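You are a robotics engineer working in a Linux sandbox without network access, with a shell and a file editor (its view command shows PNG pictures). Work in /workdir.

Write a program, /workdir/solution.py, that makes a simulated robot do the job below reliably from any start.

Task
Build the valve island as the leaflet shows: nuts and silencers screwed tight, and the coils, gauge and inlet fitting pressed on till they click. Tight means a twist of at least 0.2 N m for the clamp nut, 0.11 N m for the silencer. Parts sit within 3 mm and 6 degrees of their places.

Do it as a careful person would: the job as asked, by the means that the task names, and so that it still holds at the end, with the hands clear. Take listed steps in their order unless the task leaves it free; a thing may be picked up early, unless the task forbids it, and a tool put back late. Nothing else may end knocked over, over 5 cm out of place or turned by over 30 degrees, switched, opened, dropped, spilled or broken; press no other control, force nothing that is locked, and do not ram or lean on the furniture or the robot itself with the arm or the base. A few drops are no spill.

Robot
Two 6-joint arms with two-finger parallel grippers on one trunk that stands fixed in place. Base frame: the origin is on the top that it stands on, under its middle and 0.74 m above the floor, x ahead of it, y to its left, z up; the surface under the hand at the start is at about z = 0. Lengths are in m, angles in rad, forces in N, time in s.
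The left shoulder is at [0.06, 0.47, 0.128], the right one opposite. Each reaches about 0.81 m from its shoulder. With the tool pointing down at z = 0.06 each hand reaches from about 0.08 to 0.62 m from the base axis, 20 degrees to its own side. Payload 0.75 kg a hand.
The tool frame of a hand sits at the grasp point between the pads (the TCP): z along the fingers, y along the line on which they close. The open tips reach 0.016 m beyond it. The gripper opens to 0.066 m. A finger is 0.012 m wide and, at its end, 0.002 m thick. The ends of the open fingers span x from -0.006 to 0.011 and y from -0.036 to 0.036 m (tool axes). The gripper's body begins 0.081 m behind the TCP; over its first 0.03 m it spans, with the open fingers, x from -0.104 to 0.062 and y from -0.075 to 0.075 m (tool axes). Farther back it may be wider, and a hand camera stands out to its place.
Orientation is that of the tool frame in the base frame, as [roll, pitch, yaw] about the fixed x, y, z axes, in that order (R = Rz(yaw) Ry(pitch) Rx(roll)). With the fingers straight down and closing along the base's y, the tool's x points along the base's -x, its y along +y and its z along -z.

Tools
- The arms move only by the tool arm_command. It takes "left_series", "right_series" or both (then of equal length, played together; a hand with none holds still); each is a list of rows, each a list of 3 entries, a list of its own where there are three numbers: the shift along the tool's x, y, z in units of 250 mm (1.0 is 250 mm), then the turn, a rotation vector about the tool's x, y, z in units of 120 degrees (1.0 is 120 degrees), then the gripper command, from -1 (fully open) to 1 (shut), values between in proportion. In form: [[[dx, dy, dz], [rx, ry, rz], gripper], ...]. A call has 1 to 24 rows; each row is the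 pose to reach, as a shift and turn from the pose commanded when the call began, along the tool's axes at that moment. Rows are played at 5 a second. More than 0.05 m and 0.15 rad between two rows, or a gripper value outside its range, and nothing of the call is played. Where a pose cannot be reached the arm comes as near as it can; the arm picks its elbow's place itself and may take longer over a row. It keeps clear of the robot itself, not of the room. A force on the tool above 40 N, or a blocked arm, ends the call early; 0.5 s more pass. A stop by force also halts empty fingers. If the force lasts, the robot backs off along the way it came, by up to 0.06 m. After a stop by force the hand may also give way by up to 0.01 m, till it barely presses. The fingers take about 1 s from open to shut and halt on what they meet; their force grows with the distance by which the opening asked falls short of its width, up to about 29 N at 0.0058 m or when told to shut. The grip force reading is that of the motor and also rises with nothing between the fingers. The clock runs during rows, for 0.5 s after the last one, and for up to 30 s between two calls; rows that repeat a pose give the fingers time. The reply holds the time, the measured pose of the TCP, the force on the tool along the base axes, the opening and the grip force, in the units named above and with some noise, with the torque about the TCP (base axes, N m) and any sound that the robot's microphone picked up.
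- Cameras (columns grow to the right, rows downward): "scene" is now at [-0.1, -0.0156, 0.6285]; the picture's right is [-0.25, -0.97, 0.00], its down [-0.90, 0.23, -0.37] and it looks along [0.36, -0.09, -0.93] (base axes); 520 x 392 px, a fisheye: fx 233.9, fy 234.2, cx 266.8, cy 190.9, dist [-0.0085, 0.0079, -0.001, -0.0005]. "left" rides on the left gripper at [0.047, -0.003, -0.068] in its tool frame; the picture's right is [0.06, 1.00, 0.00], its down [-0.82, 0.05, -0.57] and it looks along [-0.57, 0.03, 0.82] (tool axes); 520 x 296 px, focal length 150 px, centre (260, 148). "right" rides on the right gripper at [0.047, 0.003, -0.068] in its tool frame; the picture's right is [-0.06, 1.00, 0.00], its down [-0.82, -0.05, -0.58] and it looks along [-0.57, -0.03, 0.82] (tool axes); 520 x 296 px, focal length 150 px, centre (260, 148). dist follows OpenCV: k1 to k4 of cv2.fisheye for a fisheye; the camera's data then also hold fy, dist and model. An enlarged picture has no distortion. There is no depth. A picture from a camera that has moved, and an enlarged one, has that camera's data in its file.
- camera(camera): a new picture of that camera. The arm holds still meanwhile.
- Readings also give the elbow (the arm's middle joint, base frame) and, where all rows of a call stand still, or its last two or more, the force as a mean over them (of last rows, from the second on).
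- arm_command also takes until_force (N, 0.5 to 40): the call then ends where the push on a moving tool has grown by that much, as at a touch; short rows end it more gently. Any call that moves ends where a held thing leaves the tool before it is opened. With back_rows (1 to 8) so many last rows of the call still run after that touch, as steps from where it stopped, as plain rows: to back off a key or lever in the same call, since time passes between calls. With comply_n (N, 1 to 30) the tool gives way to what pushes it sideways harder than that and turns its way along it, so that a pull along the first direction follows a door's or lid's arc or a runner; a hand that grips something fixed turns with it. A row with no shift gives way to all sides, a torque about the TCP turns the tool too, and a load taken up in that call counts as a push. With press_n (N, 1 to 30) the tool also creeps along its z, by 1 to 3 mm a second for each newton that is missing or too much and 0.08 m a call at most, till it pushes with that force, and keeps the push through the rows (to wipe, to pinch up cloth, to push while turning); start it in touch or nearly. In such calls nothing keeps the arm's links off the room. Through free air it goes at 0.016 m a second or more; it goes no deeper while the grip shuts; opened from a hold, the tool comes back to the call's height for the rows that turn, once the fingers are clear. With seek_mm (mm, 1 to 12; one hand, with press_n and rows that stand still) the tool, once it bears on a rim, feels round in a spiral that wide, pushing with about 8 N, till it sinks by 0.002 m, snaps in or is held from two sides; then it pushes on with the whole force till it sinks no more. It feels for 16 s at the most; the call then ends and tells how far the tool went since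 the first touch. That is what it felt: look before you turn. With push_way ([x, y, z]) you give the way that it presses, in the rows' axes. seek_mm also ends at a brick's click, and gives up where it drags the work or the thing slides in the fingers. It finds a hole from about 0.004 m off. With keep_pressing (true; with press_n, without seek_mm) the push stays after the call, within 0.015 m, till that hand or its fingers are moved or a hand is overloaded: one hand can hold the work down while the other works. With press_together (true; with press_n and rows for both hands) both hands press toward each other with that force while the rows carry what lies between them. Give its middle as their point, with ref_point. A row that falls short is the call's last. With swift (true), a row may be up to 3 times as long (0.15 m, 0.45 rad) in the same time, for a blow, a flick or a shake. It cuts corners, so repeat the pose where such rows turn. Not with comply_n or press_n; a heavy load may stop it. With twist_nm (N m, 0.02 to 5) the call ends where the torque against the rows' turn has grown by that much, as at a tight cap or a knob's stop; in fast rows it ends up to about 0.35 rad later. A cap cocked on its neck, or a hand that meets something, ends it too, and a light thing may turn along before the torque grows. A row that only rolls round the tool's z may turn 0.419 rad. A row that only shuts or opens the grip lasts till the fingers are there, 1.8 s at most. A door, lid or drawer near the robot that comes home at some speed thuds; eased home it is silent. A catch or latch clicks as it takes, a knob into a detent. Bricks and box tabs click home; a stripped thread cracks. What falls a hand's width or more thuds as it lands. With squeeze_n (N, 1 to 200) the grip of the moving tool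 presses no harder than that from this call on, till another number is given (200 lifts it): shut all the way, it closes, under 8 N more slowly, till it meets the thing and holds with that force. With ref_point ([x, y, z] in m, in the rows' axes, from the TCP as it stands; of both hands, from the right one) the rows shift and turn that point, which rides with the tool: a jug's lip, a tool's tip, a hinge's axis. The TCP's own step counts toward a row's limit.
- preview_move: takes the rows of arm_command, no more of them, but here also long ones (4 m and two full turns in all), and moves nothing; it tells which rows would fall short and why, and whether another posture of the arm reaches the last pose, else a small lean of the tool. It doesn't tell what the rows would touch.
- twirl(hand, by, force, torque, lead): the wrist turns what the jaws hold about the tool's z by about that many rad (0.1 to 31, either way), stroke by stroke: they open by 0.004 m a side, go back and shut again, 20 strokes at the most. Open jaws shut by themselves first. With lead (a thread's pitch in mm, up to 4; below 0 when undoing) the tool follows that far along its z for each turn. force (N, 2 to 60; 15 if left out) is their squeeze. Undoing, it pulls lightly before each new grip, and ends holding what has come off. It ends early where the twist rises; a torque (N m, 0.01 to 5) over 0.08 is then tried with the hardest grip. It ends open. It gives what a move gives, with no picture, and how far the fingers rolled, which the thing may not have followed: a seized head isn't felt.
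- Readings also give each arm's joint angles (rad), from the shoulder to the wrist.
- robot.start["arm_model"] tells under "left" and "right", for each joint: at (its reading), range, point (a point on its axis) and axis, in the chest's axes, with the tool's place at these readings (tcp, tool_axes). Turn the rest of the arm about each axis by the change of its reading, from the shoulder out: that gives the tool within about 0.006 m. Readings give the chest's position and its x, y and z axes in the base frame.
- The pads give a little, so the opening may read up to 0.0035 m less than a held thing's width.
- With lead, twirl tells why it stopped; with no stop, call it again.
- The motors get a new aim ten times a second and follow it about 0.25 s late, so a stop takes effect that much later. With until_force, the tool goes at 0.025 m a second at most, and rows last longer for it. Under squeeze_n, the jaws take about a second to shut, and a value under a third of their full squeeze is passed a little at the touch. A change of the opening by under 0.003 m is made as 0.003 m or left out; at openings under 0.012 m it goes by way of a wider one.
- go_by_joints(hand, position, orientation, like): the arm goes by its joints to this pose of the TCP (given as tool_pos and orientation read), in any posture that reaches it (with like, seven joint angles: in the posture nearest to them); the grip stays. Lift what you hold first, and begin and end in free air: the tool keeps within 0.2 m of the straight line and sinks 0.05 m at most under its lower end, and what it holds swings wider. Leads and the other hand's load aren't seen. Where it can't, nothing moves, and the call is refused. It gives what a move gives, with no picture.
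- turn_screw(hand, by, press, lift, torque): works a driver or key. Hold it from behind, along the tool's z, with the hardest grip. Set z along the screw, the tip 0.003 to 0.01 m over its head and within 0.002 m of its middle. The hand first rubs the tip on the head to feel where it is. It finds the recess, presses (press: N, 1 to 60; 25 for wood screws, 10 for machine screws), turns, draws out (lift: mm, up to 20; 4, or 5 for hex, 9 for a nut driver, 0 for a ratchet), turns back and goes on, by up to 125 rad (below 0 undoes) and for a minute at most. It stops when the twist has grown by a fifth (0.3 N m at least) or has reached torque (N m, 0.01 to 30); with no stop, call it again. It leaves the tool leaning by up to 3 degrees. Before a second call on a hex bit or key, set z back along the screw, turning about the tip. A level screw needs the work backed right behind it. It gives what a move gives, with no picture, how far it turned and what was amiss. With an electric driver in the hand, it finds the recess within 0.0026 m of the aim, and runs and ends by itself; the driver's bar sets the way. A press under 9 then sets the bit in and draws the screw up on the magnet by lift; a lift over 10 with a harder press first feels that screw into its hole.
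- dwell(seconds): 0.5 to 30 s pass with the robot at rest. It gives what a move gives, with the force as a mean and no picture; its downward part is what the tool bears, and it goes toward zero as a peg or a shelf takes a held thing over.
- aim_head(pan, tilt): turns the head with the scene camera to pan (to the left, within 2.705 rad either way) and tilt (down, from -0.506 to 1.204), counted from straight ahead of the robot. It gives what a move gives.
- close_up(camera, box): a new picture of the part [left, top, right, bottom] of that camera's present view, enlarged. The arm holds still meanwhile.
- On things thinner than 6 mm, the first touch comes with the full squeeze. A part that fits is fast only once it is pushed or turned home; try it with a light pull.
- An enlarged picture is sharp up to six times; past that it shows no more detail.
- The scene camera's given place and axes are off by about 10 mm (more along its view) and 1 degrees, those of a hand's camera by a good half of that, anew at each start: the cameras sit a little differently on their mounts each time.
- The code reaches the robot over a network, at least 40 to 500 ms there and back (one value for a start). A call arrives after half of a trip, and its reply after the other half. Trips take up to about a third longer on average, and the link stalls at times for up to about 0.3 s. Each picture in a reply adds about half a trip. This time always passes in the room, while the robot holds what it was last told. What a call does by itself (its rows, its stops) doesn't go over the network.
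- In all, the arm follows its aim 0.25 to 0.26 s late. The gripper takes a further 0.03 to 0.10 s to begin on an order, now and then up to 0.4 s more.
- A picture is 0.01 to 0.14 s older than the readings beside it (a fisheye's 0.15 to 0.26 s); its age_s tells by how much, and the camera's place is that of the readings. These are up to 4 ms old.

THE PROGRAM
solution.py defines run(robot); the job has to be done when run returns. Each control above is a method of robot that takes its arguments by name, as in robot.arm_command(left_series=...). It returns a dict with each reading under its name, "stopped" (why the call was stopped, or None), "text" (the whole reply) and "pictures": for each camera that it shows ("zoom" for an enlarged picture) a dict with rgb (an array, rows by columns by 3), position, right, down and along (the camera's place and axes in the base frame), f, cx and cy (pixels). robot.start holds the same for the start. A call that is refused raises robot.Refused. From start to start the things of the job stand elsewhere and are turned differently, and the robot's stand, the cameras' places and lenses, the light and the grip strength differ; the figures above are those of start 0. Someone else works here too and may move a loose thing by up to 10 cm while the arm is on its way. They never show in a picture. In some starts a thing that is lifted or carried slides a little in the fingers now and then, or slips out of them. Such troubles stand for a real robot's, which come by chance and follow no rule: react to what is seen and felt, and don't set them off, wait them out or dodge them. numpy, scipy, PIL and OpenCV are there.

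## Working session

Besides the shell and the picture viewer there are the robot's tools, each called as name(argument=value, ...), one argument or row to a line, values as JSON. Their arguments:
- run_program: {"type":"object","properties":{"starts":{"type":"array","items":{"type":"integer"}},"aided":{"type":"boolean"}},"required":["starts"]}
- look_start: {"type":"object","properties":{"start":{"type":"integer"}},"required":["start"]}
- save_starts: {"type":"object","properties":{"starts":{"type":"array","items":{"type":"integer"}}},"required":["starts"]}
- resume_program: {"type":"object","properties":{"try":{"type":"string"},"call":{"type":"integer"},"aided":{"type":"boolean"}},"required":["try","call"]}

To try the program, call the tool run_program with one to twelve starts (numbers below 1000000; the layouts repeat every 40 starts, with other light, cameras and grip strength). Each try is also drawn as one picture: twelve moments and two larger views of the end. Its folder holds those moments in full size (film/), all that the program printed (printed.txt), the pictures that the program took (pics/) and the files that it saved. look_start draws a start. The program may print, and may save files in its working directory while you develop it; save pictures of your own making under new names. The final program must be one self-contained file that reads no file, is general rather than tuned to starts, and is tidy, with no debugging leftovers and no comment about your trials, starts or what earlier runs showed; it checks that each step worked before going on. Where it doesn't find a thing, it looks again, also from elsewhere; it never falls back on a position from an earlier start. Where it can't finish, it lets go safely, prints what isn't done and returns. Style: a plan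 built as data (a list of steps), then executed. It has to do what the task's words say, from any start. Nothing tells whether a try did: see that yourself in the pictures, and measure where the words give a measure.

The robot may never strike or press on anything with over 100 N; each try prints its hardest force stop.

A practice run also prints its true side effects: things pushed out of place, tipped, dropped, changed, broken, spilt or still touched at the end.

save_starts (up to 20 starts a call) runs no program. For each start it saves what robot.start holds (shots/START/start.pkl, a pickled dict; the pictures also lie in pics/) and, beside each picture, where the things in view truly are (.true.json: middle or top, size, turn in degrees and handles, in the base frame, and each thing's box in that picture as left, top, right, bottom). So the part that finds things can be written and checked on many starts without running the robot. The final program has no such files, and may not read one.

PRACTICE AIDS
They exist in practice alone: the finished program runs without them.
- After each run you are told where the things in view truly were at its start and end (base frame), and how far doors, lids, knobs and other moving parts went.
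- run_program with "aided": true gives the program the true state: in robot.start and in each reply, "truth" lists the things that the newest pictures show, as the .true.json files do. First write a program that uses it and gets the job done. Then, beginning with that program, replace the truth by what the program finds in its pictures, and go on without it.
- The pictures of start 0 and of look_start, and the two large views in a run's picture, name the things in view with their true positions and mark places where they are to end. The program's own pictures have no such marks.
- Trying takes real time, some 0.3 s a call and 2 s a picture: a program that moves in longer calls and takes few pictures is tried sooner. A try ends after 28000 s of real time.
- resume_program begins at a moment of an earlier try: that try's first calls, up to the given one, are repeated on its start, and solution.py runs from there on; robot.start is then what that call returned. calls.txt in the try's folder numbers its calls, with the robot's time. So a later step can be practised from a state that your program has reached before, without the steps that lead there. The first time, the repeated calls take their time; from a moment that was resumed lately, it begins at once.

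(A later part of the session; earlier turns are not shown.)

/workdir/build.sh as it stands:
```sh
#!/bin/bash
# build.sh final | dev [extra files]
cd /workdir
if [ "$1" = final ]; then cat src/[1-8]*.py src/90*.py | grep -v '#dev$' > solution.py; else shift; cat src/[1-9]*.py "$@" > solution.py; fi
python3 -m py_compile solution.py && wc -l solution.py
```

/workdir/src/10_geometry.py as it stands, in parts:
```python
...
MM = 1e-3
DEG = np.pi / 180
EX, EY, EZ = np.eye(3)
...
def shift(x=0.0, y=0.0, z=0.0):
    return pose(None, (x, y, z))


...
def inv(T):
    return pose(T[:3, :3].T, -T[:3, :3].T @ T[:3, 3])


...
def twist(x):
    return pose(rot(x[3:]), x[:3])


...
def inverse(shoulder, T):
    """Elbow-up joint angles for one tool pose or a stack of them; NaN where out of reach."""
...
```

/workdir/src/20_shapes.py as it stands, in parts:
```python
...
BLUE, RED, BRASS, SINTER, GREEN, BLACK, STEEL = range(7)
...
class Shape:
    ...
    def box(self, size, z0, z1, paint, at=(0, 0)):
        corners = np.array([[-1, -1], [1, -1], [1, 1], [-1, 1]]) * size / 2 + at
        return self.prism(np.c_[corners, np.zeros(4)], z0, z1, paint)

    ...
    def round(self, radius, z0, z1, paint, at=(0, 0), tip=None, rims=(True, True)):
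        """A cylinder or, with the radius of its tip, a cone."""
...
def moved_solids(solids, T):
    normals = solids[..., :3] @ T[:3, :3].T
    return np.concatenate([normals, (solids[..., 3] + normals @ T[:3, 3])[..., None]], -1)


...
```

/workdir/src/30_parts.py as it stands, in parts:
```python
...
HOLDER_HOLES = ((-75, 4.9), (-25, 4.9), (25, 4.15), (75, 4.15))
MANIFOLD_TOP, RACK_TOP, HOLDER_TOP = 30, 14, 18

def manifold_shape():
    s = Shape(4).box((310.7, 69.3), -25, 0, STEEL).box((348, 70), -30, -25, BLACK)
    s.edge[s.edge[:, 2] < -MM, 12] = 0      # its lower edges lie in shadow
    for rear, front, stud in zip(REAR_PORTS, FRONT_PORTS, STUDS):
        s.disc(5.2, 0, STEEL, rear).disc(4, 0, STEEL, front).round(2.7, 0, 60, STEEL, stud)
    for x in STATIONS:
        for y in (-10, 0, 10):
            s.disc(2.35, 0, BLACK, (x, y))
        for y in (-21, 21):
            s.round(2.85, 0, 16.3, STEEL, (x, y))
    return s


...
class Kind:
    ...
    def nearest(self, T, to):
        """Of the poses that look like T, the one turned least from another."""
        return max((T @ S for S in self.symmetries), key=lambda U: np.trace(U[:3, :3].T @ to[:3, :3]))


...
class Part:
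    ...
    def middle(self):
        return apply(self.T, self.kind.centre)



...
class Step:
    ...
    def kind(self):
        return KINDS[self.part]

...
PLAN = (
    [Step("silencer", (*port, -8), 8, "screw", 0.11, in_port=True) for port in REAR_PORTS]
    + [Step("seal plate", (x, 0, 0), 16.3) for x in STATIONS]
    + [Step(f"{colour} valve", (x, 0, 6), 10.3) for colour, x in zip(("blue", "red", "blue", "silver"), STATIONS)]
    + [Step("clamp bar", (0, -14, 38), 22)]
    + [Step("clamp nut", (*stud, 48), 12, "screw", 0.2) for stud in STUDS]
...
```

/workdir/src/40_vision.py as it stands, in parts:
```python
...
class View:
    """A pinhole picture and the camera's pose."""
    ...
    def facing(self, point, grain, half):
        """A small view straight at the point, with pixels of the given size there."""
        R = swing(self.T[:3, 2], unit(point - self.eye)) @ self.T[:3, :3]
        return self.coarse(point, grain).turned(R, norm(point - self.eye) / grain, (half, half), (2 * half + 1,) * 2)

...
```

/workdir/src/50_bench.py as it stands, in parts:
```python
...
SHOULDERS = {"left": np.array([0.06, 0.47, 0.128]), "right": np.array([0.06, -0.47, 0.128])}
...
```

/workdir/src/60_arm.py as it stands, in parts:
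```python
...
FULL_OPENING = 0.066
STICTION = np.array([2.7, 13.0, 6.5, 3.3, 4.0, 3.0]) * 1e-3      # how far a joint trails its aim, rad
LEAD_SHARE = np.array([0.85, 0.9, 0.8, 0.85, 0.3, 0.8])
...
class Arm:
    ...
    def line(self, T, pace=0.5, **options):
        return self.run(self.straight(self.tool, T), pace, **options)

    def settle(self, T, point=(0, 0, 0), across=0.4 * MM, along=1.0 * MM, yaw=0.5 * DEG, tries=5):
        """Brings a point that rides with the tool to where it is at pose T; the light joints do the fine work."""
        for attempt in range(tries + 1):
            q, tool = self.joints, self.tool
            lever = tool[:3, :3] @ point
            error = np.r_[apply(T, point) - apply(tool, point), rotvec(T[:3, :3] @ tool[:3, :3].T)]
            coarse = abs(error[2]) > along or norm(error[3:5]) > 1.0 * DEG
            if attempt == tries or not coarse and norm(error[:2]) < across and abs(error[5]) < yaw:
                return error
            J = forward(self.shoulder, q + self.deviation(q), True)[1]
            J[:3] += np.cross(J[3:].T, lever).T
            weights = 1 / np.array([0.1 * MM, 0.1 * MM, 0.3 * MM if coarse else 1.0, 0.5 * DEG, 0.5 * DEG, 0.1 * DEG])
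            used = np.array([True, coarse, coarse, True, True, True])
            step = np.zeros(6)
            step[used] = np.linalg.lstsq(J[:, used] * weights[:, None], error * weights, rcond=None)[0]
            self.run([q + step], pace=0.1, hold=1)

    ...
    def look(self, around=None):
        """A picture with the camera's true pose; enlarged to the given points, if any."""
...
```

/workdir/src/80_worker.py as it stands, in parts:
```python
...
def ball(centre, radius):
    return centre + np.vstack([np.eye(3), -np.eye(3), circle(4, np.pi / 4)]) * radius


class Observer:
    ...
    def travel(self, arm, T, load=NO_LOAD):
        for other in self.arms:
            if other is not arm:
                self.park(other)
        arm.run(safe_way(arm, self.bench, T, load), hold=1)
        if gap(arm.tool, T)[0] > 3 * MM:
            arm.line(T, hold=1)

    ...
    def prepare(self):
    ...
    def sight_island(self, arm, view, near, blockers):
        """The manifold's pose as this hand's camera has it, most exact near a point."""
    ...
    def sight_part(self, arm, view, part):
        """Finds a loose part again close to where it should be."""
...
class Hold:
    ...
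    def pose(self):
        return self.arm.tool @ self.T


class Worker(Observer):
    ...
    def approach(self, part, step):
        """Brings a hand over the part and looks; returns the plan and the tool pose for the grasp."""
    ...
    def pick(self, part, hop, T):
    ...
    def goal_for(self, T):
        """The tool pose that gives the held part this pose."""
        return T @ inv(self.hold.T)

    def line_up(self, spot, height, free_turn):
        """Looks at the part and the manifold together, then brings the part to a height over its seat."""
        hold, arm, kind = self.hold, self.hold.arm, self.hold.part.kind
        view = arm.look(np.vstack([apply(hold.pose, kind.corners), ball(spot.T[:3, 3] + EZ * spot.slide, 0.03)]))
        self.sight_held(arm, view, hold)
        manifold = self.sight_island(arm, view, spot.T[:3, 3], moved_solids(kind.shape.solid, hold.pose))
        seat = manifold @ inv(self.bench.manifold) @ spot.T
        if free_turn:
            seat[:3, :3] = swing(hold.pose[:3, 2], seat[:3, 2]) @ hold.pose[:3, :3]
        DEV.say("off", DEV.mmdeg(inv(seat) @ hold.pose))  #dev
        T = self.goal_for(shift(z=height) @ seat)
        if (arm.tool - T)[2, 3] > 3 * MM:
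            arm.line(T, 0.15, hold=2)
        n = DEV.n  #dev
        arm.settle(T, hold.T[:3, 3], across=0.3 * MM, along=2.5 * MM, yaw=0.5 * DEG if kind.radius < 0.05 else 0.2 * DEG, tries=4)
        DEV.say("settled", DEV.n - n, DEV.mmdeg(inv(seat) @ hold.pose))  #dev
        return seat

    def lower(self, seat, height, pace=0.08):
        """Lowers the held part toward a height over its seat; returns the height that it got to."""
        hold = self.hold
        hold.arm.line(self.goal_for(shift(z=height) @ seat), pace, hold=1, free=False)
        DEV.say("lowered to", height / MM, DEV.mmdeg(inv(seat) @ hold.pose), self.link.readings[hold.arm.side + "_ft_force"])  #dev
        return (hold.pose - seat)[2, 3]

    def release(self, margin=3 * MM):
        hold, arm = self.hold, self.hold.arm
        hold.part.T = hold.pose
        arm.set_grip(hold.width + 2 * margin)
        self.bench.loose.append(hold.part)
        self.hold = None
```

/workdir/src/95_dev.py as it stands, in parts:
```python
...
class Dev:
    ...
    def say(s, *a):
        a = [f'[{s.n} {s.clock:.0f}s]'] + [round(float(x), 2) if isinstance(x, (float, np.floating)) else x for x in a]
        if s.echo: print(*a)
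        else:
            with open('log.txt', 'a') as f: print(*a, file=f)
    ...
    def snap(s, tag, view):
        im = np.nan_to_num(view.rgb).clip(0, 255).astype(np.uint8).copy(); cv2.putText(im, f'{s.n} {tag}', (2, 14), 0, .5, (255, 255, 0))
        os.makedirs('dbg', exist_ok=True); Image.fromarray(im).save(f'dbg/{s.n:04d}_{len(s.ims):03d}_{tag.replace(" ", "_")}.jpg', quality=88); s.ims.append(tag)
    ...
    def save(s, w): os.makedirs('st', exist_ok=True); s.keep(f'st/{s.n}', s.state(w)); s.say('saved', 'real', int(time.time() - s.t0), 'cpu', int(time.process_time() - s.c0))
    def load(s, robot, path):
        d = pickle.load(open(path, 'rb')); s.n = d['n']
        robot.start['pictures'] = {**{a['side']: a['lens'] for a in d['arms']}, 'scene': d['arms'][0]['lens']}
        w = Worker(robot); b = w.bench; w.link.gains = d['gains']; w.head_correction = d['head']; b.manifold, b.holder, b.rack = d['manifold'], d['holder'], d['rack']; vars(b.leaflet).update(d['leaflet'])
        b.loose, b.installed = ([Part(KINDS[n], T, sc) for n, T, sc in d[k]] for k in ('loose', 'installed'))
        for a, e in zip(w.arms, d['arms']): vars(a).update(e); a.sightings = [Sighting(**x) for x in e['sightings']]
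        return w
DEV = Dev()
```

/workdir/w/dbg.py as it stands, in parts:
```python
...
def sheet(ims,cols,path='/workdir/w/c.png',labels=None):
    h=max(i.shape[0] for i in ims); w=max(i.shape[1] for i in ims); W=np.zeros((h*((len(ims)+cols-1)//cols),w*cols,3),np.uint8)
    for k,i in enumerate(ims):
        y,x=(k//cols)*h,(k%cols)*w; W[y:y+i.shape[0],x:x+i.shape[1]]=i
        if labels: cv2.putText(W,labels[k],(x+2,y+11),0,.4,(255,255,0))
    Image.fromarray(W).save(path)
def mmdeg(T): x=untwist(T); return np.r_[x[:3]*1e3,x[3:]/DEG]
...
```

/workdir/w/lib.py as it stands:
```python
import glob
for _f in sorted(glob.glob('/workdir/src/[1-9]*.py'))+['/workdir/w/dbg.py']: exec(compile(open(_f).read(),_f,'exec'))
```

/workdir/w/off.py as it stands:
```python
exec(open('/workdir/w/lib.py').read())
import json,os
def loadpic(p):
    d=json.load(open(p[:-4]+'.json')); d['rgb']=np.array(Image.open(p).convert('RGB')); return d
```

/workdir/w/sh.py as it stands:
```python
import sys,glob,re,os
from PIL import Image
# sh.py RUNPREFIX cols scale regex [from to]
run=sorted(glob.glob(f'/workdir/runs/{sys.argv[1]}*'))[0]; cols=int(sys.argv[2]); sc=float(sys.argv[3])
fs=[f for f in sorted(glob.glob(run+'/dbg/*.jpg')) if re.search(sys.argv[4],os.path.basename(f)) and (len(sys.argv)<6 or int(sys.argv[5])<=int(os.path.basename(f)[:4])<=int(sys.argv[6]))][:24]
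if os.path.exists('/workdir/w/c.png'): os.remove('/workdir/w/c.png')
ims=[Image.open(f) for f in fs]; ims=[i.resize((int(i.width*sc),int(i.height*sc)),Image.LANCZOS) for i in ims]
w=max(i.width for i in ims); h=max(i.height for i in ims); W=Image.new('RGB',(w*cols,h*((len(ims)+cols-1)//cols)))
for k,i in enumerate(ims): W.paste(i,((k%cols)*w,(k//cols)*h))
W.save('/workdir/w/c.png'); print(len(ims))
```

View /workdir/w/c.png

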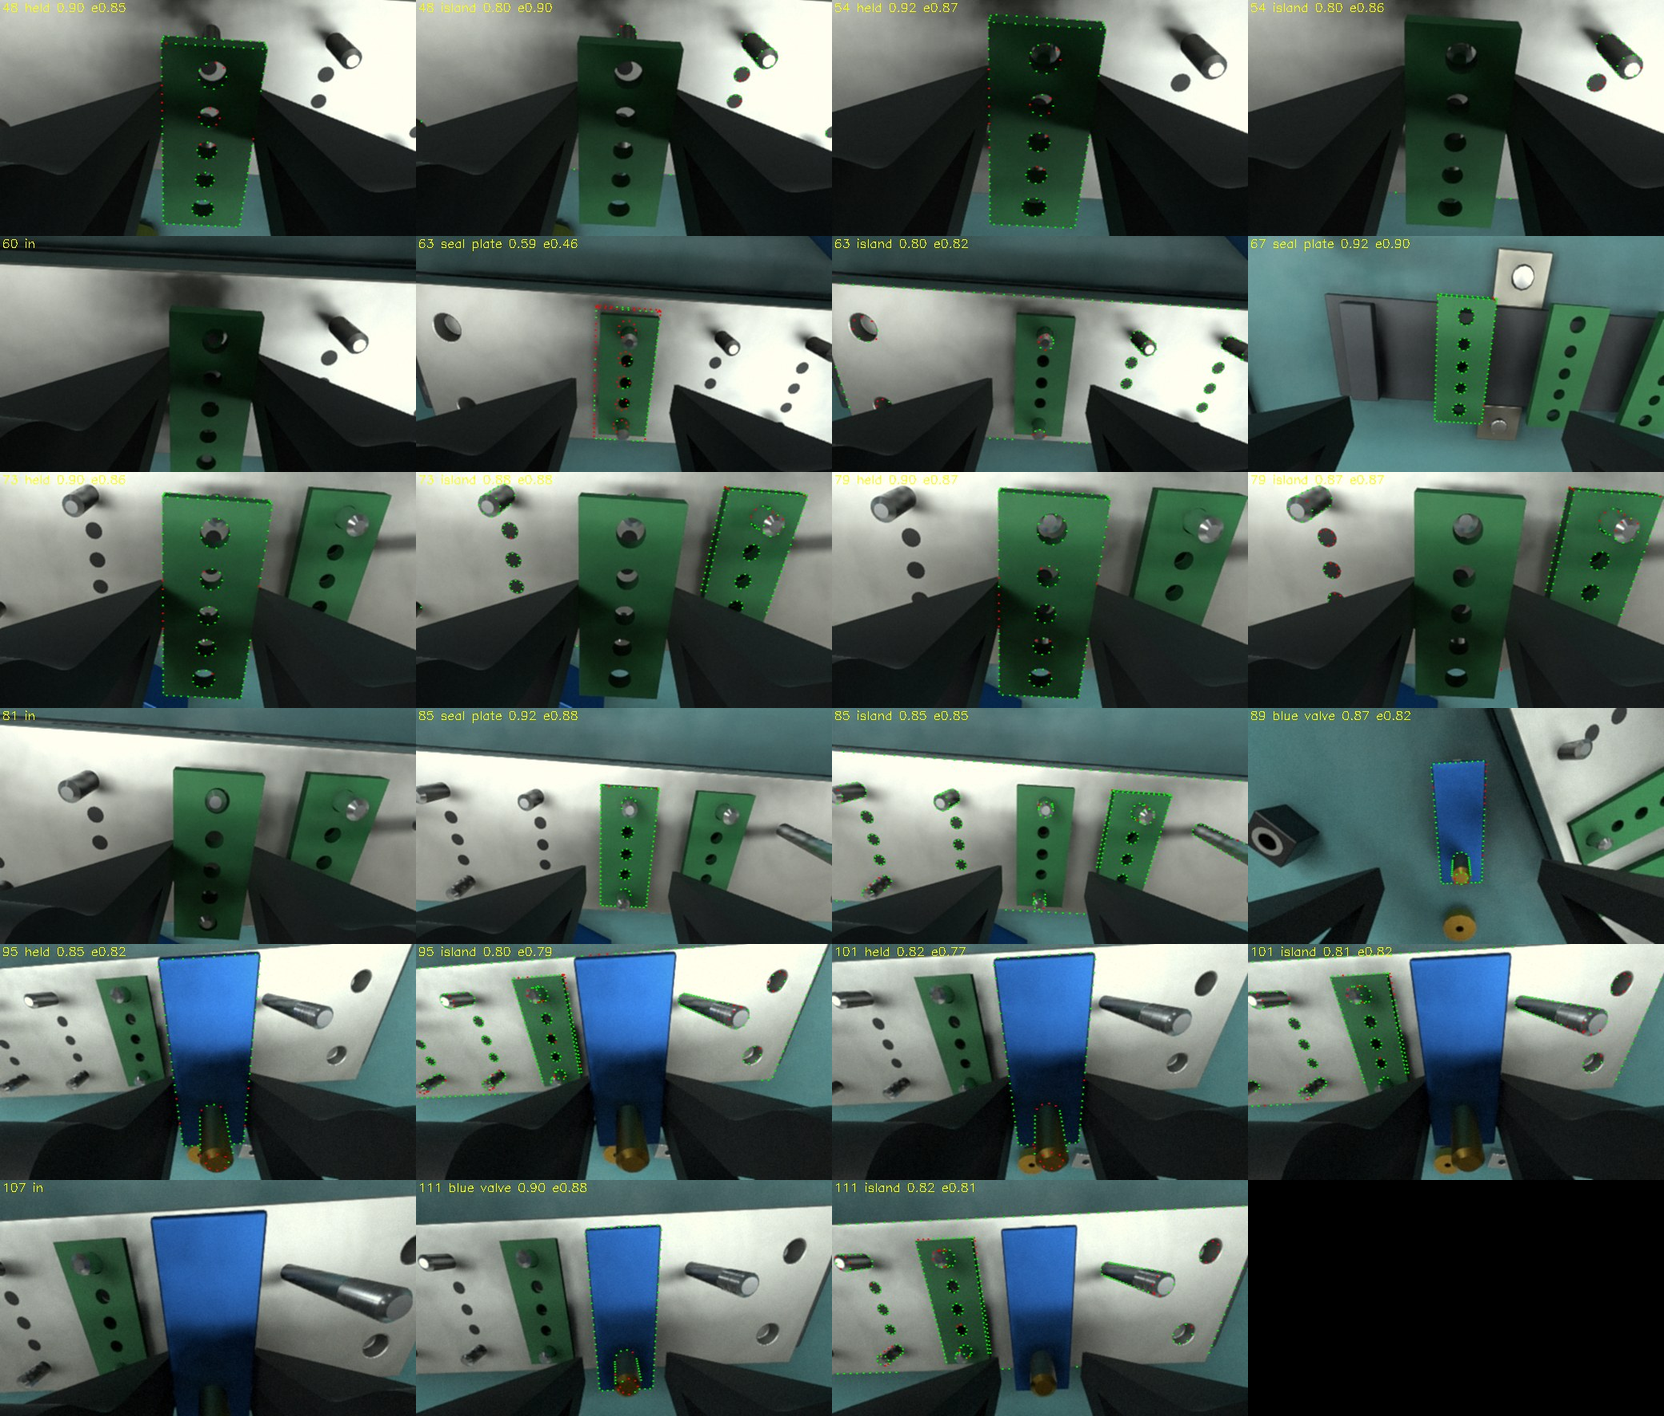

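```bash
cd /workdir && cat >> w/off.py <<'EOF'
def rundir(r): return sorted(glob.glob(f'/workdir/runs/{r}*'))[0]
def calls(r):
    L=[]
    with open(rundir(r)+'/calls.pkl','rb') as f:
        while True:
            try: L.append(pickle.load(f))
            except EOFError: return L
def rd(r,side): return pose(Rotation.from_euler("xyz", r[side + "_orientation"]).as_matrix(), r[side + "_tool_pos"])
EOF
cat > w/j1.py <<'EOF'
exec(open('/workdir/w/off.py').read())
np.set_printoptions(precision=1,suppress=True,linewidth=200,formatter={'float':lambda x:'%6.1f'%x})
L=calls(sys.argv[1]); a,b=int(sys.argv[2]),int(sys.argv[3]); st=pickle.load(open('/workdir/shots/%s/start.pkl'%rundir(sys.argv[1]).split('start')[1],'rb'))
aim={s:rd(st,s) for s in SHOULDERS}; q={s:inverse(SHOULDERS[s],aim[s]) for s in SHOULDERS}; c=dict(q)
for n,(ctl,args,r) in enumerate(L,1):
    for s in SHOULDERS:
        if s+'_series' in args:
            row=args[s+'_series'][-1]; aim[s]=aim[s]@twist(np.r_[np.array(row[0])*.25,np.array(row[1])*120*DEG])
            if r['stopped'] or 'press_n' in args: aim[s]=rd(r,s)
            cn=inverse(SHOULDERS[s],aim[s]); qn=inverse(SHOULDERS[s],rd(r,s))
            if a<=n<=b: print(n,s[0],'%2d'%len(args[s+'_series']),'dcmd',(cn-c[s])*1e3,'dq',(qn-q[s])*1e3,'lag',(cn-qn)*1e3, 'q3 %.2f'%qn[2])
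            c[s]=cn;q[s]=qn
EOF
python3 w/j1.py 011 41 111
```

```text
42 l  7 dcmd [  -0.4   77.1   75.8  -13.1 -138.4    9.9] dq [   2.8   55.8   73.0  -13.1 -136.7    8.7] lag [   0.5    2.7    4.3  -14.9   -4.7    8.4] q3 2.09
43 l  7 dcmd [  -5.2   40.7   25.9   -0.3  -74.1    0.3] dq [  -0.4   42.9   19.9   -1.8  -65.5    1.4] lag [  -4.4    0.5   10.3  -13.4  -13.3    7.4] q3 2.11
44 l  3 dcmd [  -0.4  -23.5    6.6    5.2   -5.0   -4.5] dq [  -1.4   -2.7   11.5    7.4  -12.9   -2.5] lag [  -3.4  -20.3    5.4  -15.7   -5.4    5.4] q3 2.12
45 l  1 dcmd [   0.0    0.0    0.0    0.0    0.0    0.0] dq [  -0.2   -2.3    3.0    0.0   -5.6   -2.5] lag [  -3.2  -18.0    2.4  -15.7    0.2    7.8] q3 2.13
46 l 24 dcmd [ -71.6  188.7 -694.5   -0.9  511.8 1737.1] dq [ -75.1  173.9 -684.7   -2.1  515.2 1738.9] lag [   0.3   -3.3   -7.5  -14.5   -3.2    6.1] q3 1.44
47 l 20 dcmd [ -56.0  290.1 -226.3   -2.1  -56.9 1280.9] dq [ -54.6  290.0 -238.9   -1.8  -53.6 1282.3] lag [  -1.1   -3.1    5.1  -14.9   -6.5    4.7] q3 1.20
49 l  7 dcmd [  -7.3    4.3   31.7   23.8  -49.3  -11.5] dq [  -3.0    6.4   32.0   17.9  -46.4   -6.7] lag [  -5.5   -5.3    4.7   -8.9   -9.3   -0.1] q3 1.24
50 l  2 dcmd [  -1.7   -0.0   -0.0   -0.2    0.1    4.8] dq [  -0.3   -1.0    4.0   -0.3   -6.4    4.5] lag [  -7.0   -4.3    0.7   -8.9   -2.8    0.3] q3 1.24
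51 l  2 dcmd [  -1.5   -0.0   -0.0    0.0   -1.4   -4.9] dq [  -0.1    0.3   -0.6   -0.0    0.3   -0.1] lag [  -8.4   -4.7    1.3   -8.8   -4.4   -4.6] q3 1.24
52 l  2 dcmd [  -1.4    0.0   -0.0    0.1    0.7   -3.2] dq [  -1.4   -1.1    1.7    3.5   -2.3   -3.5] lag [  -8.3   -3.6   -0.4  -12.3   -1.4   -4.2] q3 1.24
53 l  2 dcmd [  -0.3    0.0   -0.0   -6.1   -0.5   -0.2] dq [  -0.4    1.1   -1.8    0.7    2.8   -5.5] lag [  -8.3   -4.6    1.3  -19.1   -4.8    1.0] q3 1.24
55 l  3 dcmd [  -4.3    1.3   -1.7   13.7    4.9   -7.2] dq [  -1.8   -0.6    1.1    4.1   -1.5   -2.0] lag [ -10.7   -2.8   -1.5   -9.4    1.6   -4.1] q3 1.24
56 l  2 dcmd [  -2.4    0.0   -0.1    3.0    0.0   -0.2] dq [   0.0    0.0    0.0    0.0    0.0    0.0] lag [ -13.1   -2.8   -1.6   -6.4    1.7   -4.3] q3 1.24
57 l  2 dcmd [  -2.4    0.0   -0.1    3.0    0.0   -0.2] dq [  -6.8    1.8   -1.1    8.7    7.4   -5.0] lag [  -8.6   -4.6   -0.5  -12.1   -5.7    0.6] q3 1.24
58 l  2 dcmd [   4.6   -0.0    0.1   -5.6   -1.7    5.0] dq [  -0.1   -0.0    2.2   -2.4   -5.8    7.2] lag [  -3.9   -4.6   -2.6  -15.3   -1.6   -1.6] q3 1.24
59 l  4 dcmd [   3.6    0.1   24.4   -2.2  -28.7   -5.5] dq [   3.1   -2.1    9.9   -4.5  -13.7   10.7] lag [  -3.4   -2.4   11.9  -13.0  -16.6  -17.8] q3 1.25
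61 l  1 dcmd [   0.0    0.0    0.0    0.0    0.0    0.0] dq [   2.5    1.3    3.6    0.9   -5.9  -12.2] lag [  -5.9   -3.7    8.3  -13.9  -10.7   -5.6] q3 1.26
62 l  5 dcmd [   3.1  -57.2  -91.3   -1.9  120.5    8.9] dq [   0.1  -26.3  -70.6   -3.6  106.0    3.2] lag [  -2.9  -34.6  -12.4  -12.2    3.8    0.2] q3 1.18
64 l 24 dcmd [ 176.2 -503.3  584.9  -18.1  -59.7 -2035.5] dq [ 168.1 -517.5  569.4  -17.5  -51.2 -2036.0] lag [   5.2  -20.4    3.1  -12.7   -4.6    0.8] q3 1.75
65 l 15 dcmd [  71.2 -120.1  386.2   -7.9 -236.0 -872.3] dq [  78.4 -142.5  384.6  -11.8 -238.2 -875.5] lag [  -2.0    2.0    4.6   -8.8   -2.5    4.0] q3 2.14
66 l  3 dcmd [   1.3    9.7  -13.6   13.5    2.4    4.7] dq [   0.7    8.6    1.2   11.2   -1.1    6.6] lag [  -1.4    3.1  -10.2   -6.5    1.1    2.2] q3 2.14
68 l  7 dcmd [   2.6   68.6   86.9  -20.7 -145.5   18.2] dq [  -0.0   68.1   73.6   -8.4 -141.2    9.6] lag [   1.3    3.6    3.1  -18.8   -3.2   10.8] q3 2.21
69 l  2 dcmd [   3.9    0.0    0.0   -4.7    7.2    2.3] dq [   3.4    5.5    0.3   -6.6    4.6    1.5] lag [   1.8   -1.9    2.9  -16.9   -0.7   11.6] q3 2.21
70 l  7 dcmd [  -0.5   50.6   30.5    4.0  -87.2    2.4] dq [   5.4   43.8   31.2   -1.9  -88.0    5.7] lag [  -4.1    4.9    2.2  -11.0    0.1    8.3] q3 2.25
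71 l  1 dcmd [   0.0    0.0    0.0    0.0    0.0    0.0] dq [   0.5    3.5   -0.8   -0.4    2.0    8.0] lag [  -4.6    1.5    3.0  -10.6   -1.9    0.4] q3 2.24
72 l 21 dcmd [-288.3  684.4 -1295.2   18.4  583.0 -301.7] dq [-294.8  692.4 -1297.6   19.3  588.8 -303.1] lag [   2.0   -6.4    5.3  -11.5   -7.7    1.8] q3 0.95
74 l  7 dcmd [  11.7   25.6   12.1  -24.1  -17.7   22.1] dq [  10.7   22.1   17.4  -19.9  -24.4   20.2] lag [   2.9   -3.0    0.0  -15.7   -1.0    3.7] q3 0.96
75 l  5 dcmd [   1.5  -23.8   -9.6   -4.0    2.0   -5.9] dq [   3.8    0.3   -4.7   -9.2    6.7   -1.7] lag [   0.6  -27.1   -4.9  -10.6   -5.6   -0.5] q3 0.96
76 l  2 dcmd [  -4.6   -5.8   10.3    5.7   -2.4    4.8] dq [  -0.6   -1.6    3.9    1.7   -4.2    5.0] lag [  -3.4  -31.3    1.4   -6.6   -3.8   -0.8] q3 0.96
77 l  3 dcmd [  -1.1   -4.3  -10.2    2.4    2.3   -4.9] dq [  -2.6   -1.0    0.8    6.1   -2.9   -2.6] lag [  -1.8  -34.6   -9.6  -10.3    1.4   -3.0] q3 0.96
78 l  2 dcmd [   4.7   -3.2   -1.9   -5.7    1.1   -0.5] dq [   0.2   -3.2   -2.2   -2.1    6.4   -4.3] lag [   2.6  -34.6   -9.3  -13.9   -3.9    0.7] q3 0.96
80 l  9 dcmd [  -1.0   27.9   30.7    0.6  -27.9    3.0] dq [   0.1   -2.1   26.7   -2.9  -31.0    2.6] lag [   1.6   -4.6   -5.4  -10.4   -0.8    1.2] q3 0.99
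82 l  6 dcmd [  -0.2   10.3   22.7    6.0  -33.0   -4.2] dq [   1.2   11.8    7.2    0.4  -18.0   -2.4] lag [   0.1   -6.1   10.2   -4.9  -15.8   -0.6] q3 1.00
83 l  1 dcmd [   0.0    0.0    0.0    0.0    0.0    0.0] dq [  -0.3    1.7    1.8    2.7   -2.5   -0.9] lag [   0.5   -7.8    8.4   -7.6  -13.3    0.3] q3 1.00
84 l  5 dcmd [   2.6  -50.9 -104.5   -6.1  125.2   -4.7] dq [   0.5  -24.2  -80.6   -1.3  107.6    1.0] lag [   2.5  -34.5  -15.5  -12.4    4.4   -5.4] q3 0.92
86 l 22 dcmd [1235.1 -1115.6  705.0   -0.7  437.4 1205.5] dq [1237.7 -1145.9  685.4  -11.7  434.1 1198.5] lag [  -0.1   -4.2    4.2   -1.4    7.6    1.5] q3 1.60
87 r 22 dcmd [1004.3  950.7 -309.2  -32.6 -631.1  -30.6] dq [1010.6  944.9 -323.8  -42.0 -619.1  -30.2] lag [   1.0   -0.3   14.5   -0.1  -11.7    1.7] q3 1.26
88 r  3 dcmd [  -4.6  -23.5    8.4    5.6  -10.1    0.5] dq [   0.6   -0.6   17.5   -0.3  -18.8    3.0] lag [  -4.2  -23.2    5.4    5.8   -3.0   -0.8] q3 1.28
90 r  7 dcmd [  -7.7   72.6   37.3   23.6  -67.1  -10.9] dq [  -7.5   42.8   38.7   19.8  -65.1   -7.4] lag [  -4.4    6.5    4.0    9.6   -5.0   -4.3] q3 1.32
91 r  2 dcmd [  -0.5    0.0    0.0    3.7  -10.7   -0.3] dq [  -2.4    6.5   -1.0    5.1   -3.4   -3.9] lag [  -2.5    0.1    5.0    8.3  -12.3   -0.7] q3 1.32
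92 r  6 dcmd [   4.9   31.9   18.0   -5.4  -46.6    4.7] dq [  -0.9   30.5   13.5    1.7  -51.0   -1.3] lag [   3.2    1.5    9.5    1.2   -7.9    5.2] q3 1.33
93 r  1 dcmd [   0.0    0.0    0.0    0.0    0.0    0.0] dq [   0.1   -0.6    4.3   -2.1   -5.8    3.1] lag [   3.2    2.1    5.1    3.3   -2.1    2.1] q3 1.34
94 r 21 dcmd [ 179.5   11.5 -246.4  -13.2  222.3 1225.6] dq [ 181.9   17.4 -255.3  -18.7  232.1 1232.9] lag [   0.8   -3.8   14.0    8.8  -12.0   -5.2] q3 1.08
96 r  8 dcmd [ -10.2   10.1   36.5   16.8  -48.2  -20.3] dq [  -5.9    5.6   45.3   14.6  -56.6  -15.9] lag [  -3.4    0.6    5.2   11.0   -3.6   -9.6] q3 1.13
97 r  6 dcmd [  -1.5  -24.0  -17.3    2.2    1.9   -4.1] dq [  -1.3    0.4  -11.4    4.9    4.9  -10.9] lag [  -3.6  -23.8   -0.7    8.3   -6.6   -2.9] q3 1.12
98 r  2 dcmd [  -0.3    0.0   -0.0   -5.6    4.1    5.6] dq [   0.2   -0.3   -0.7   -1.9    0.4    4.5] lag [  -4.0  -23.5   -0.1    4.6   -3.0   -1.8] q3 1.12
99 r  2 dcmd [  -0.1    0.0   -0.0   -0.0    2.2    1.0] dq [  -0.2   -0.1    0.6   -0.0   -0.5   -0.2] lag [  -3.8  -23.3   -0.6    4.6   -0.4   -0.5] q3 1.12
100 r  2 dcmd [  -0.2    0.0   -0.0   -0.0    1.9    1.3] dq [  -0.1    0.3   -1.5    0.0    1.2   -0.2] lag [  -4.0  -23.6    0.9    4.6    0.3    1.0] q3 1.11
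102 r  2 dcmd [   6.1   -1.4    1.7   -4.3    2.9    3.4] dq [  -0.2   -0.7   -0.4   -4.3    5.8    0.6] lag [   2.4  -24.3    3.0    4.6   -2.6    3.7] q3 1.11
103 r  2 dcmd [   1.0    0.0   -0.0   -0.4    2.4    2.7] dq [   0.5   -0.5    0.7   -0.9   -0.5    0.7] lag [   2.8  -23.8    2.3    5.1    0.3    5.7] q3 1.11
104 r  2 dcmd [   0.4    0.0   -0.0    6.0   -0.7    2.0] dq [  -0.1   -0.5    0.2    2.6   -0.3    8.3] lag [   3.3  -23.2    2.1    8.5   -0.1   -0.6] q3 1.12
105 r  2 dcmd [   0.5    0.0   -0.0   -5.6    0.0   -5.1] dq [   2.8   -1.0    1.2   -4.6    5.4   -0.3] lag [   1.1  -22.3    0.9    7.5   -5.5   -5.5] q3 1.12
106 r  9 dcmd [  -4.3   34.8   11.7    5.7  -18.3   -5.0] dq [  -0.3   15.8    4.1    3.3  -15.4   -5.0] lag [  -2.9   -3.3    8.5    9.9   -8.3   -5.5] q3 1.12
108 r  8 dcmd [   0.1    5.7   11.3   -5.6  -17.0   -0.0] dq [  -1.5    0.2   18.0   -0.1  -24.1   -7.5] lag [  -1.3    2.2    1.7    4.4   -1.3    2.0] q3 1.14
109 r  1 dcmd [   0.0    0.0    0.0    0.0    0.0    0.0] dq [  -0.2    3.2   -0.5   -2.6    0.5   -1.4] lag [  -1.1   -1.0    2.2    7.0   -1.8    3.5] q3 1.14
110 r  5 dcmd [   1.8  -52.1  -90.0    0.5  111.6   -8.8] dq [   0.9  -21.8  -83.6   -0.8  112.1   -2.7] lag [  -0.2  -31.3   -4.2    8.3   -2.3   -2.6] q3 1.05
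```

```bash
cd /workdir && python3 - <<'EOF'
s=open('src/30_parts.py').read()
s=s.replace("MANIFOLD_TOP, RACK_TOP, HOLDER_TOP = 30, 14, 18","MANIFOLD_TOP, RACK_TOP, HOLDER_TOP = 32, 14, 18")
s=s.replace(".box((310.7, 69.3), -25, 0, STEEL).box((348, 70), -30, -25, BLACK)",".box((310.7, 69.3), -26, 0, STEEL).box((348, 70), -MANIFOLD_TOP, -26, BLACK)")
s=s.replace("            s.round(2.85, 0, 16.3, STEEL, (x, y))","            s.round(2.9, 0, 14.6, STEEL, (x, y), rims=(True, False)).round(2.9, 14.6, 16.2, STEEL, (x, y), 1.7, (False, True))")
open('src/30_parts.py','w').write(s)
s=open('src/80_worker.py').read()
s=s.replace("across=0.3 * MM, along=2.5 * MM, yaw=0.5 * DEG if kind.radius < 0.05 else 0.2 * DEG, tries=4)","across=0.65 * MM, along=3 * MM, yaw=0.6 * MM / kind.radius, tries=4)")
s=s.replace("arm.line(T, 0.15, hold=2)","arm.line(T, 0.15, hold=4)")
s=s.replace("ball(spot.T[:3, 3] + EZ * spot.slide, 0.03)","ball(spot.T[:3, 3] + EZ * spot.slide, 0.04)")
open('src/80_worker.py','w').write(s)
s=open('src/60_arm.py').read()
s=s.replace("self.run([q + step], pace=0.1, hold=1)","self.run([q + step], pace=0.1, hold=3)")
s=s.replace("STICTION = np.array([2.7, 13.0, 6.5, 3.3, 4.0, 3.0])","STICTION = np.array([3.0, 13.0, 6.5, 3.5, 4.0, 3.5])")
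open('src/60_arm.py','w').write(s)
EOF
cat > w/x4.py <<'EOF'
def carry(w,part,step):
    hop,T=w.approach(part,step); w.pick(part,hop,T); arm=hop.arm; spot=hop.spot
    w.travel(arm,w.goal_for(shift(z=spot.slide+.016)@spot.T),w.hold.load); return hop
def side(w,arm,P,tag):
    DEV.snap(tag,arm.look(ball(P,.035)))
def run(robot):
  w=Worker(robot); w.prepare(); b=w.bench; DEV.save(w)
  try:
    step=PLAN[1]
    part=max((p for p in b.loose if p.kind is step.kind),key=lambda p:p.middle[0])
    hop=carry(w,part,step); arm=hop.arm; spot=hop.spot
    if spot.slide:
        spot.T=shift(z=-.004)@spot.T
        w.line_up(spot,spot.slide+.003,True); seat=w.line_up(spot,spot.slide+.003,True)
        h=w.lower(seat,spot.slide-.004); side(w,arm,seat[:3,3]+EZ*.02,'in1')
        h=w.lower(seat,0); h=w.lower(seat,0); side(w,arm,seat[:3,3]+EZ*.02,'in2')
        w.release(); side(w,arm,seat[:3,3]+EZ*.02,'rel'); arm.line(shift(z=.05)@arm.tool)
        v=arm.look(ball(seat[:3,3]+EZ*.02,.05)); f=w.sight_part(arm,v,part); M=w.sight_island(arm,v,seat[:3,3],moved_solids(part.kind.shape.solid,f.T))
        DEV.say('result',DEV.mmdeg(inv(M@step.T)@part.kind.nearest(f.T,M@step.T)))
    DEV.save(w)
  except Exception: DEV.say(traceback.format_exc())
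EOF
./build.sh dev w/x4.py
```

```text
1895 solution.py
```

run_program(
  starts=[1],
)

```text
start 1: the program ran to its end; ended at 145 s after 61 calls; force stops 0; side effects: none; picture: runs/012_start1/film.png
truly, at the start (base frame, m): clamp bar middle [0.39, 0.14, 0.005], turned 77.0 degrees; seal plate middle [0.23, 0.337, 0.017], turned -90.0 degrees; blue valve middle [0.325, -0.067, 0.028], turned -30.0 degrees; seal plate middle [0.23, 0.289, 0.017], turned -90.0 degrees; red valve middle [0.154, -0.073, 0.028], turned -45.0 degrees; seal plate middle [0.23, 0.241, 0.017], turned -90.0 degrees; blue valve middle [0.08, 0.034, 0.028], turned 14.0 degrees; seal plate middle [0.23, 0.193, 0.017], turned -90.0 degrees; silver valve middle [0.153, 0.179, 0.028], turned -74.0 degrees; solenoid coil middle [0.418, -0.118, 0.013], turned 100.0 degrees; solenoid coil middle [0.302, -0.436, 0.013], turned 135.0 degrees; solenoid coil middle [0.482, -0.181, 0.013], turned 37.0 degrees; solenoid coil middle [0.463, -0.467, 0.013], turned 23.0 degrees; clamp nut middle [0.365, -0.001, 0.008], turned 85.0 degrees; clamp nut middle [0.143, 0.044, 0.008], turned 115.0 degrees; silencer middle [0.204, -0.519, 0.009], turned 178.0 degrees
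truly, at the end (base frame, m): clamp bar middle [0.39, 0.14, 0.005], turned 77.0 degrees; seal plate middle [0.23, 0.337, 0.017], turned -90.0 degrees; blue valve middle [0.325, -0.067, 0.028], turned -30.0 degrees; seal plate middle [0.23, 0.289, 0.017], turned -90.0 degrees; red valve middle [0.154, -0.073, 0.028], turned -45.0 degrees; seal plate middle [0.23, 0.241, 0.017], turned -90.0 degrees; blue valve middle [0.08, 0.034, 0.028], turned 14.0 degrees; seal plate middle [0.23, 0.193, 0.017], turned -90.0 degrees; silver valve middle [0.153, 0.179, 0.028], turned -74.0 degrees; solenoid coil middle [0.418, -0.118, 0.013], turned 100.0 degrees; solenoid coil middle [0.302, -0.436, 0.013], turned 135.0 degrees; solenoid coil middle [0.482, -0.181, 0.013], turned 37.0 degrees; solenoid coil middle [0.463, -0.467, 0.013], turned 23.0 degrees; clamp nut middle [0.365, -0.001, 0.008], turned 85.0 degrees; clamp nut middle [0.143, 0.044, 0.008], turned 115.0 degrees; silencer middle [0.204, -0.519, 0.009], turned 178.0 degrees
```

```bash
cd /workdir && tail -n +12 runs/012_start1/log.txt | cut -c1-250; python3 w/sh.py 012 3 1 '' 39 200
```

```text
[37 85s] calibrated [ 0.48  0.02 -0.14 -2.68 -2.99 -2.91 -0.04 -0.2  -0.27 -0.86  2.68  0.53 -0.43  0.07 -0.45] [-2.5  -0.47  0.29  3.1   0.4  -1.17  0.27  0.29 -0.31 -3.26  4.74  4.44 -0.19  0.3  -0.28] [259.06 -54.43  32.37  -0.    -0.   -90.99] rm
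[38 91s] [('blue valve', 0.87), ('seal plate', 0.87), ('blue valve', 0.85), ('seal plate', 0.85), ('seal plate', 0.82), ('clamp nut', 0.84), ('clamp bar', 0.76), ('red valve', 0.77), ('seal plate', 0.78), ('clamp nut', 0.79), ('coil', 0.75), ('gauge'
[38 91s] saved real 83 cpu 36
[38 91s] hop silencer right cost 9.25 legs 2 slant 60.0 checked 16 [ 405.09 -434.79   10.03  -75.79   61.03  -59.58] -> [ 274.28 -191.91   28.37    0.      0.     29.01]
[41 114s] part silencer 0.63 [-1.44 -6.08  1.37] low 1.37
[41 114s] hop silencer right cost 9.35 legs 2 slant 60.0 checked 20 [ 404.28 -443.21   10.04  -78.15   56.49  -55.22] -> [ 274.28 -191.91   28.37    0.      0.     29.01]
[44 121s] at grasp [-0.76  0.02 -1.74  0.1  -0.09 -0.17]
[45 122s] gripped 16.5 18.0 32.8
[48 130s] held 0.56 [0.22 0.22 3.15] [ 0.27 -0.97 -0.67]
[48 130s] island 0.76 970.72 [-0.01 -1.01  0.5 ] [ 0.48 -0.69 -1.09]
[48 130s] off [ 0.3   1.18 23.25  0.29 -0.02  0.  ]
[50 134s] settled 1 [-0.23 -0.52  9.79 -0.19  0.49 -0.27]
[51 134s] held 0.56 [ 0.24  0.1  -0.15] [ 0.15  0.53 -0.01]
[51 134s] island 0.81 558.0 [ 0.08 -1.98  0.29] [ 0.41 -0.67 -1.07]
[51 134s] off [-0.29 -1.9   9.28 -0.7   0.28  0.  ]
[52 136s] settled 1 [ 0.08  0.52 11.17 -0.18 -0.16  0.47]
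[53 138s] lowered to 4.0 [ 1.04  0.15  7.08  0.46 -0.17 -0.33] [-0.3, -0.4, 6.0]
[55 140s] lowered to 0.0 [ 2.4   1.24  6.91  1.19 -0.2  -0.64] [-2.1, -2.8, 13.8]
[56 141s] lowered to 0.0 [ 2.58  1.33  6.91  1.24 -0.38 -0.66] [-0.1, -2.5, 13.6]
[61 145s] part silencer 0.76 [ 1.66 -1.65  1.41] low 32.7
[61 145s] island 0.78 1124.2 [0.11 0.27 0.22] [ 0.46 -0.69 -1.01]
[61 145s] result [ 2.38  3.61  8.18 -0.15  1.26 30.  ]
[61 145s] saved real 125 cpu 40
10
```

View /workdir/w/c.png

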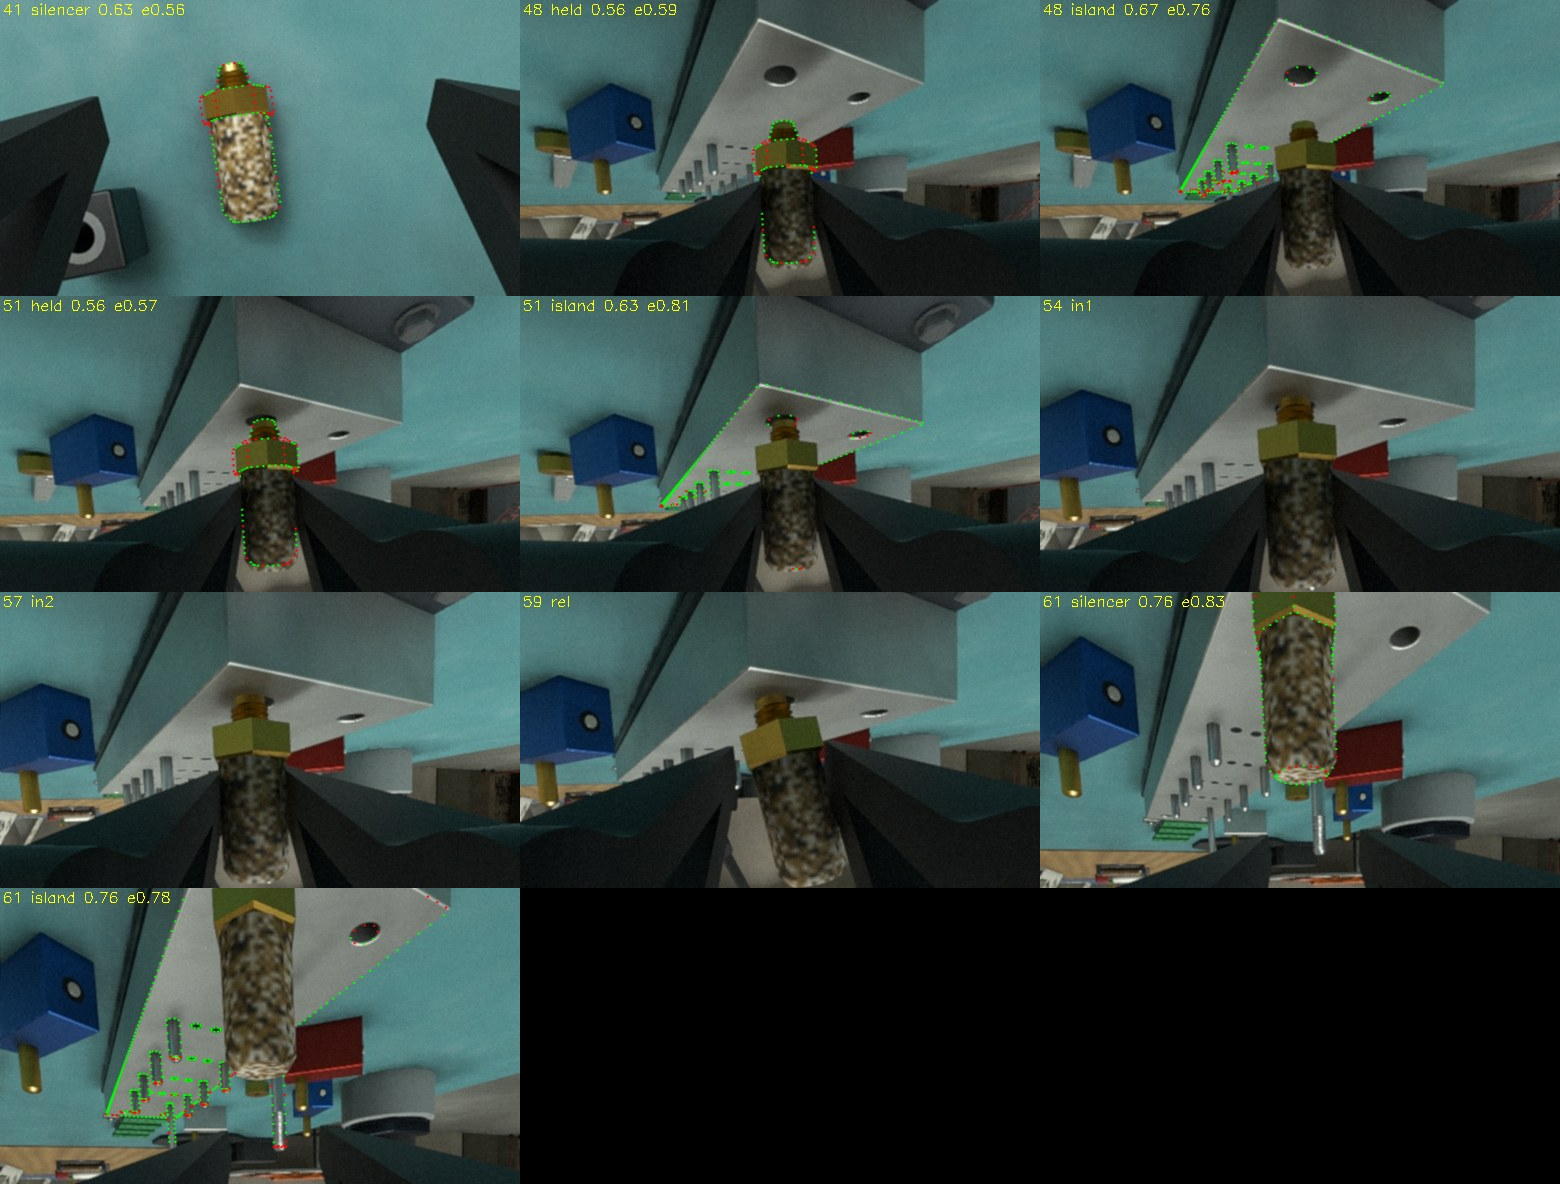

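```bash
cd /workdir && cat > w/v5.py <<'EOF'
exec(open('/workdir/w/off.py').read())
V=pickle.load(open('/workdir/runs/010_start1/views.pkl','rb')); print([(i,v['name']) for i,v in enumerate(V)])
ims=[];lab=[]
for i,v in enumerate(V):
    if v['name'] in('gauge','silencer','inlet fitting'):
        w=View(v['rgb'].astype(np.float32),v['f'],v['c'],v['T']); s=w.facing(v['P'],.2*MM,150); ims.append(np.nan_to_num(s.rgb).clip(0,255).astype(np.uint8)); lab.append(str(i))
sheet(ims,6,labels=lab)
EOF
python3 w/v5.py; cat w/ba.py | head -60; grep -h -o '{[^{}]*"name": "\(pressure gauge\|inlet fitting\)"[^{}]*}' -r shots/*/pics/*.true.json | cut -c1-250 | head -8
```

```text
[(0, 'clamp nut'), (1, 'clamp nut'), (2, 'gauge'), (3, 'gauge'), (4, 'gauge'), (5, 'gauge'), (6, 'gauge'), (7, 'gauge'), (8, 'gauge'), (9, 'silencer'), (10, 'silencer'), (11, 'silencer'), (12, 'silencer'), (13, 'silencer'), (14, 'inlet fitting'), (15, 'inlet fitting'), (16, 'inlet fitting'), (17, 'inlet fitting'), (18, 'inlet fitting'), (19, 'holder'), (20, 'holder'), (21, 'holder'), (22, 'holder'), (23, 'holder'), (24, 'holder')]
from vis0 import *
def ba(build,d,free,groups,reaches=(5,4,3,2,2,1.5),verbose=True):
    """groups: list of dict(T=Tco, views=[(view,mask)])"""
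    d=dict(d)
    for reach in reaches:
        sh=build(d); shs=[build({**d,k:d[k]+1e-3}) for k in free]
        nf=len(free); N=nf+6*len(groups); rows=[]
        for gi,g in enumerate(groups):
            T=g['T']; eye=inv(T)[:3,3]; P0=sh.edges(eye)[0]; dP=[]
            for s2 in shs:
                P1=s2.edges(eye)[0]; dP.append((P1-P0)/1e-3 if P1.shape==P0.shape else 0*P0)
            for v,m in g['views']:
                i,e,n,st,uv=match(v,sh,T,reach,m); P=P0[i]; Q=tf(T,P); r=((uv-e)*n).sum(1)
                go=(np.c_[n,-(n*Q[:,:2]).sum(1)/Q[:,2]]*(v.f/Q[:,2:]))@T[:3,:3]
                J=np.zeros((len(i),N)); J[:,nf+6*gi:nf+6*gi+6]=np.c_[go,np.cross(P,go)]
                for k in range(nf): J[:,k]=(go*dP[k][i]).sum(1)
                rows.append((J,r,st))
        J,r,st=[np.concatenate(a) for a in zip(*rows)]; x=np.zeros(N)
        for it in range(6):
            rr=r+J@x; w=st/(1+(rr/max(.7,reach*.6/(1+it*.3)))**2)**2
            H=(J*w[:,None]).T@J+np.diag([.5]*nf+([1e4]*3+[1e2]*3)*len(groups)); x=-np.linalg.solve(H,J.T@(w*r))
        for k in range(nf): d[free[k]]+=x[k]
        for gi,g in enumerate(groups): g['T']=g['T']@twist(x[nf+6*gi:nf+6*gi+6])
    sd=np.sqrt(np.diag(np.linalg.inv(H)))[:nf]
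    if verbose: print('inl',round((st*(abs(rr)<1)).sum()/len(r),3),' '.join(f'{k}={d[k]:.2f}({s:.2f})' for k,s in zip(free,sd)))
    return d
```

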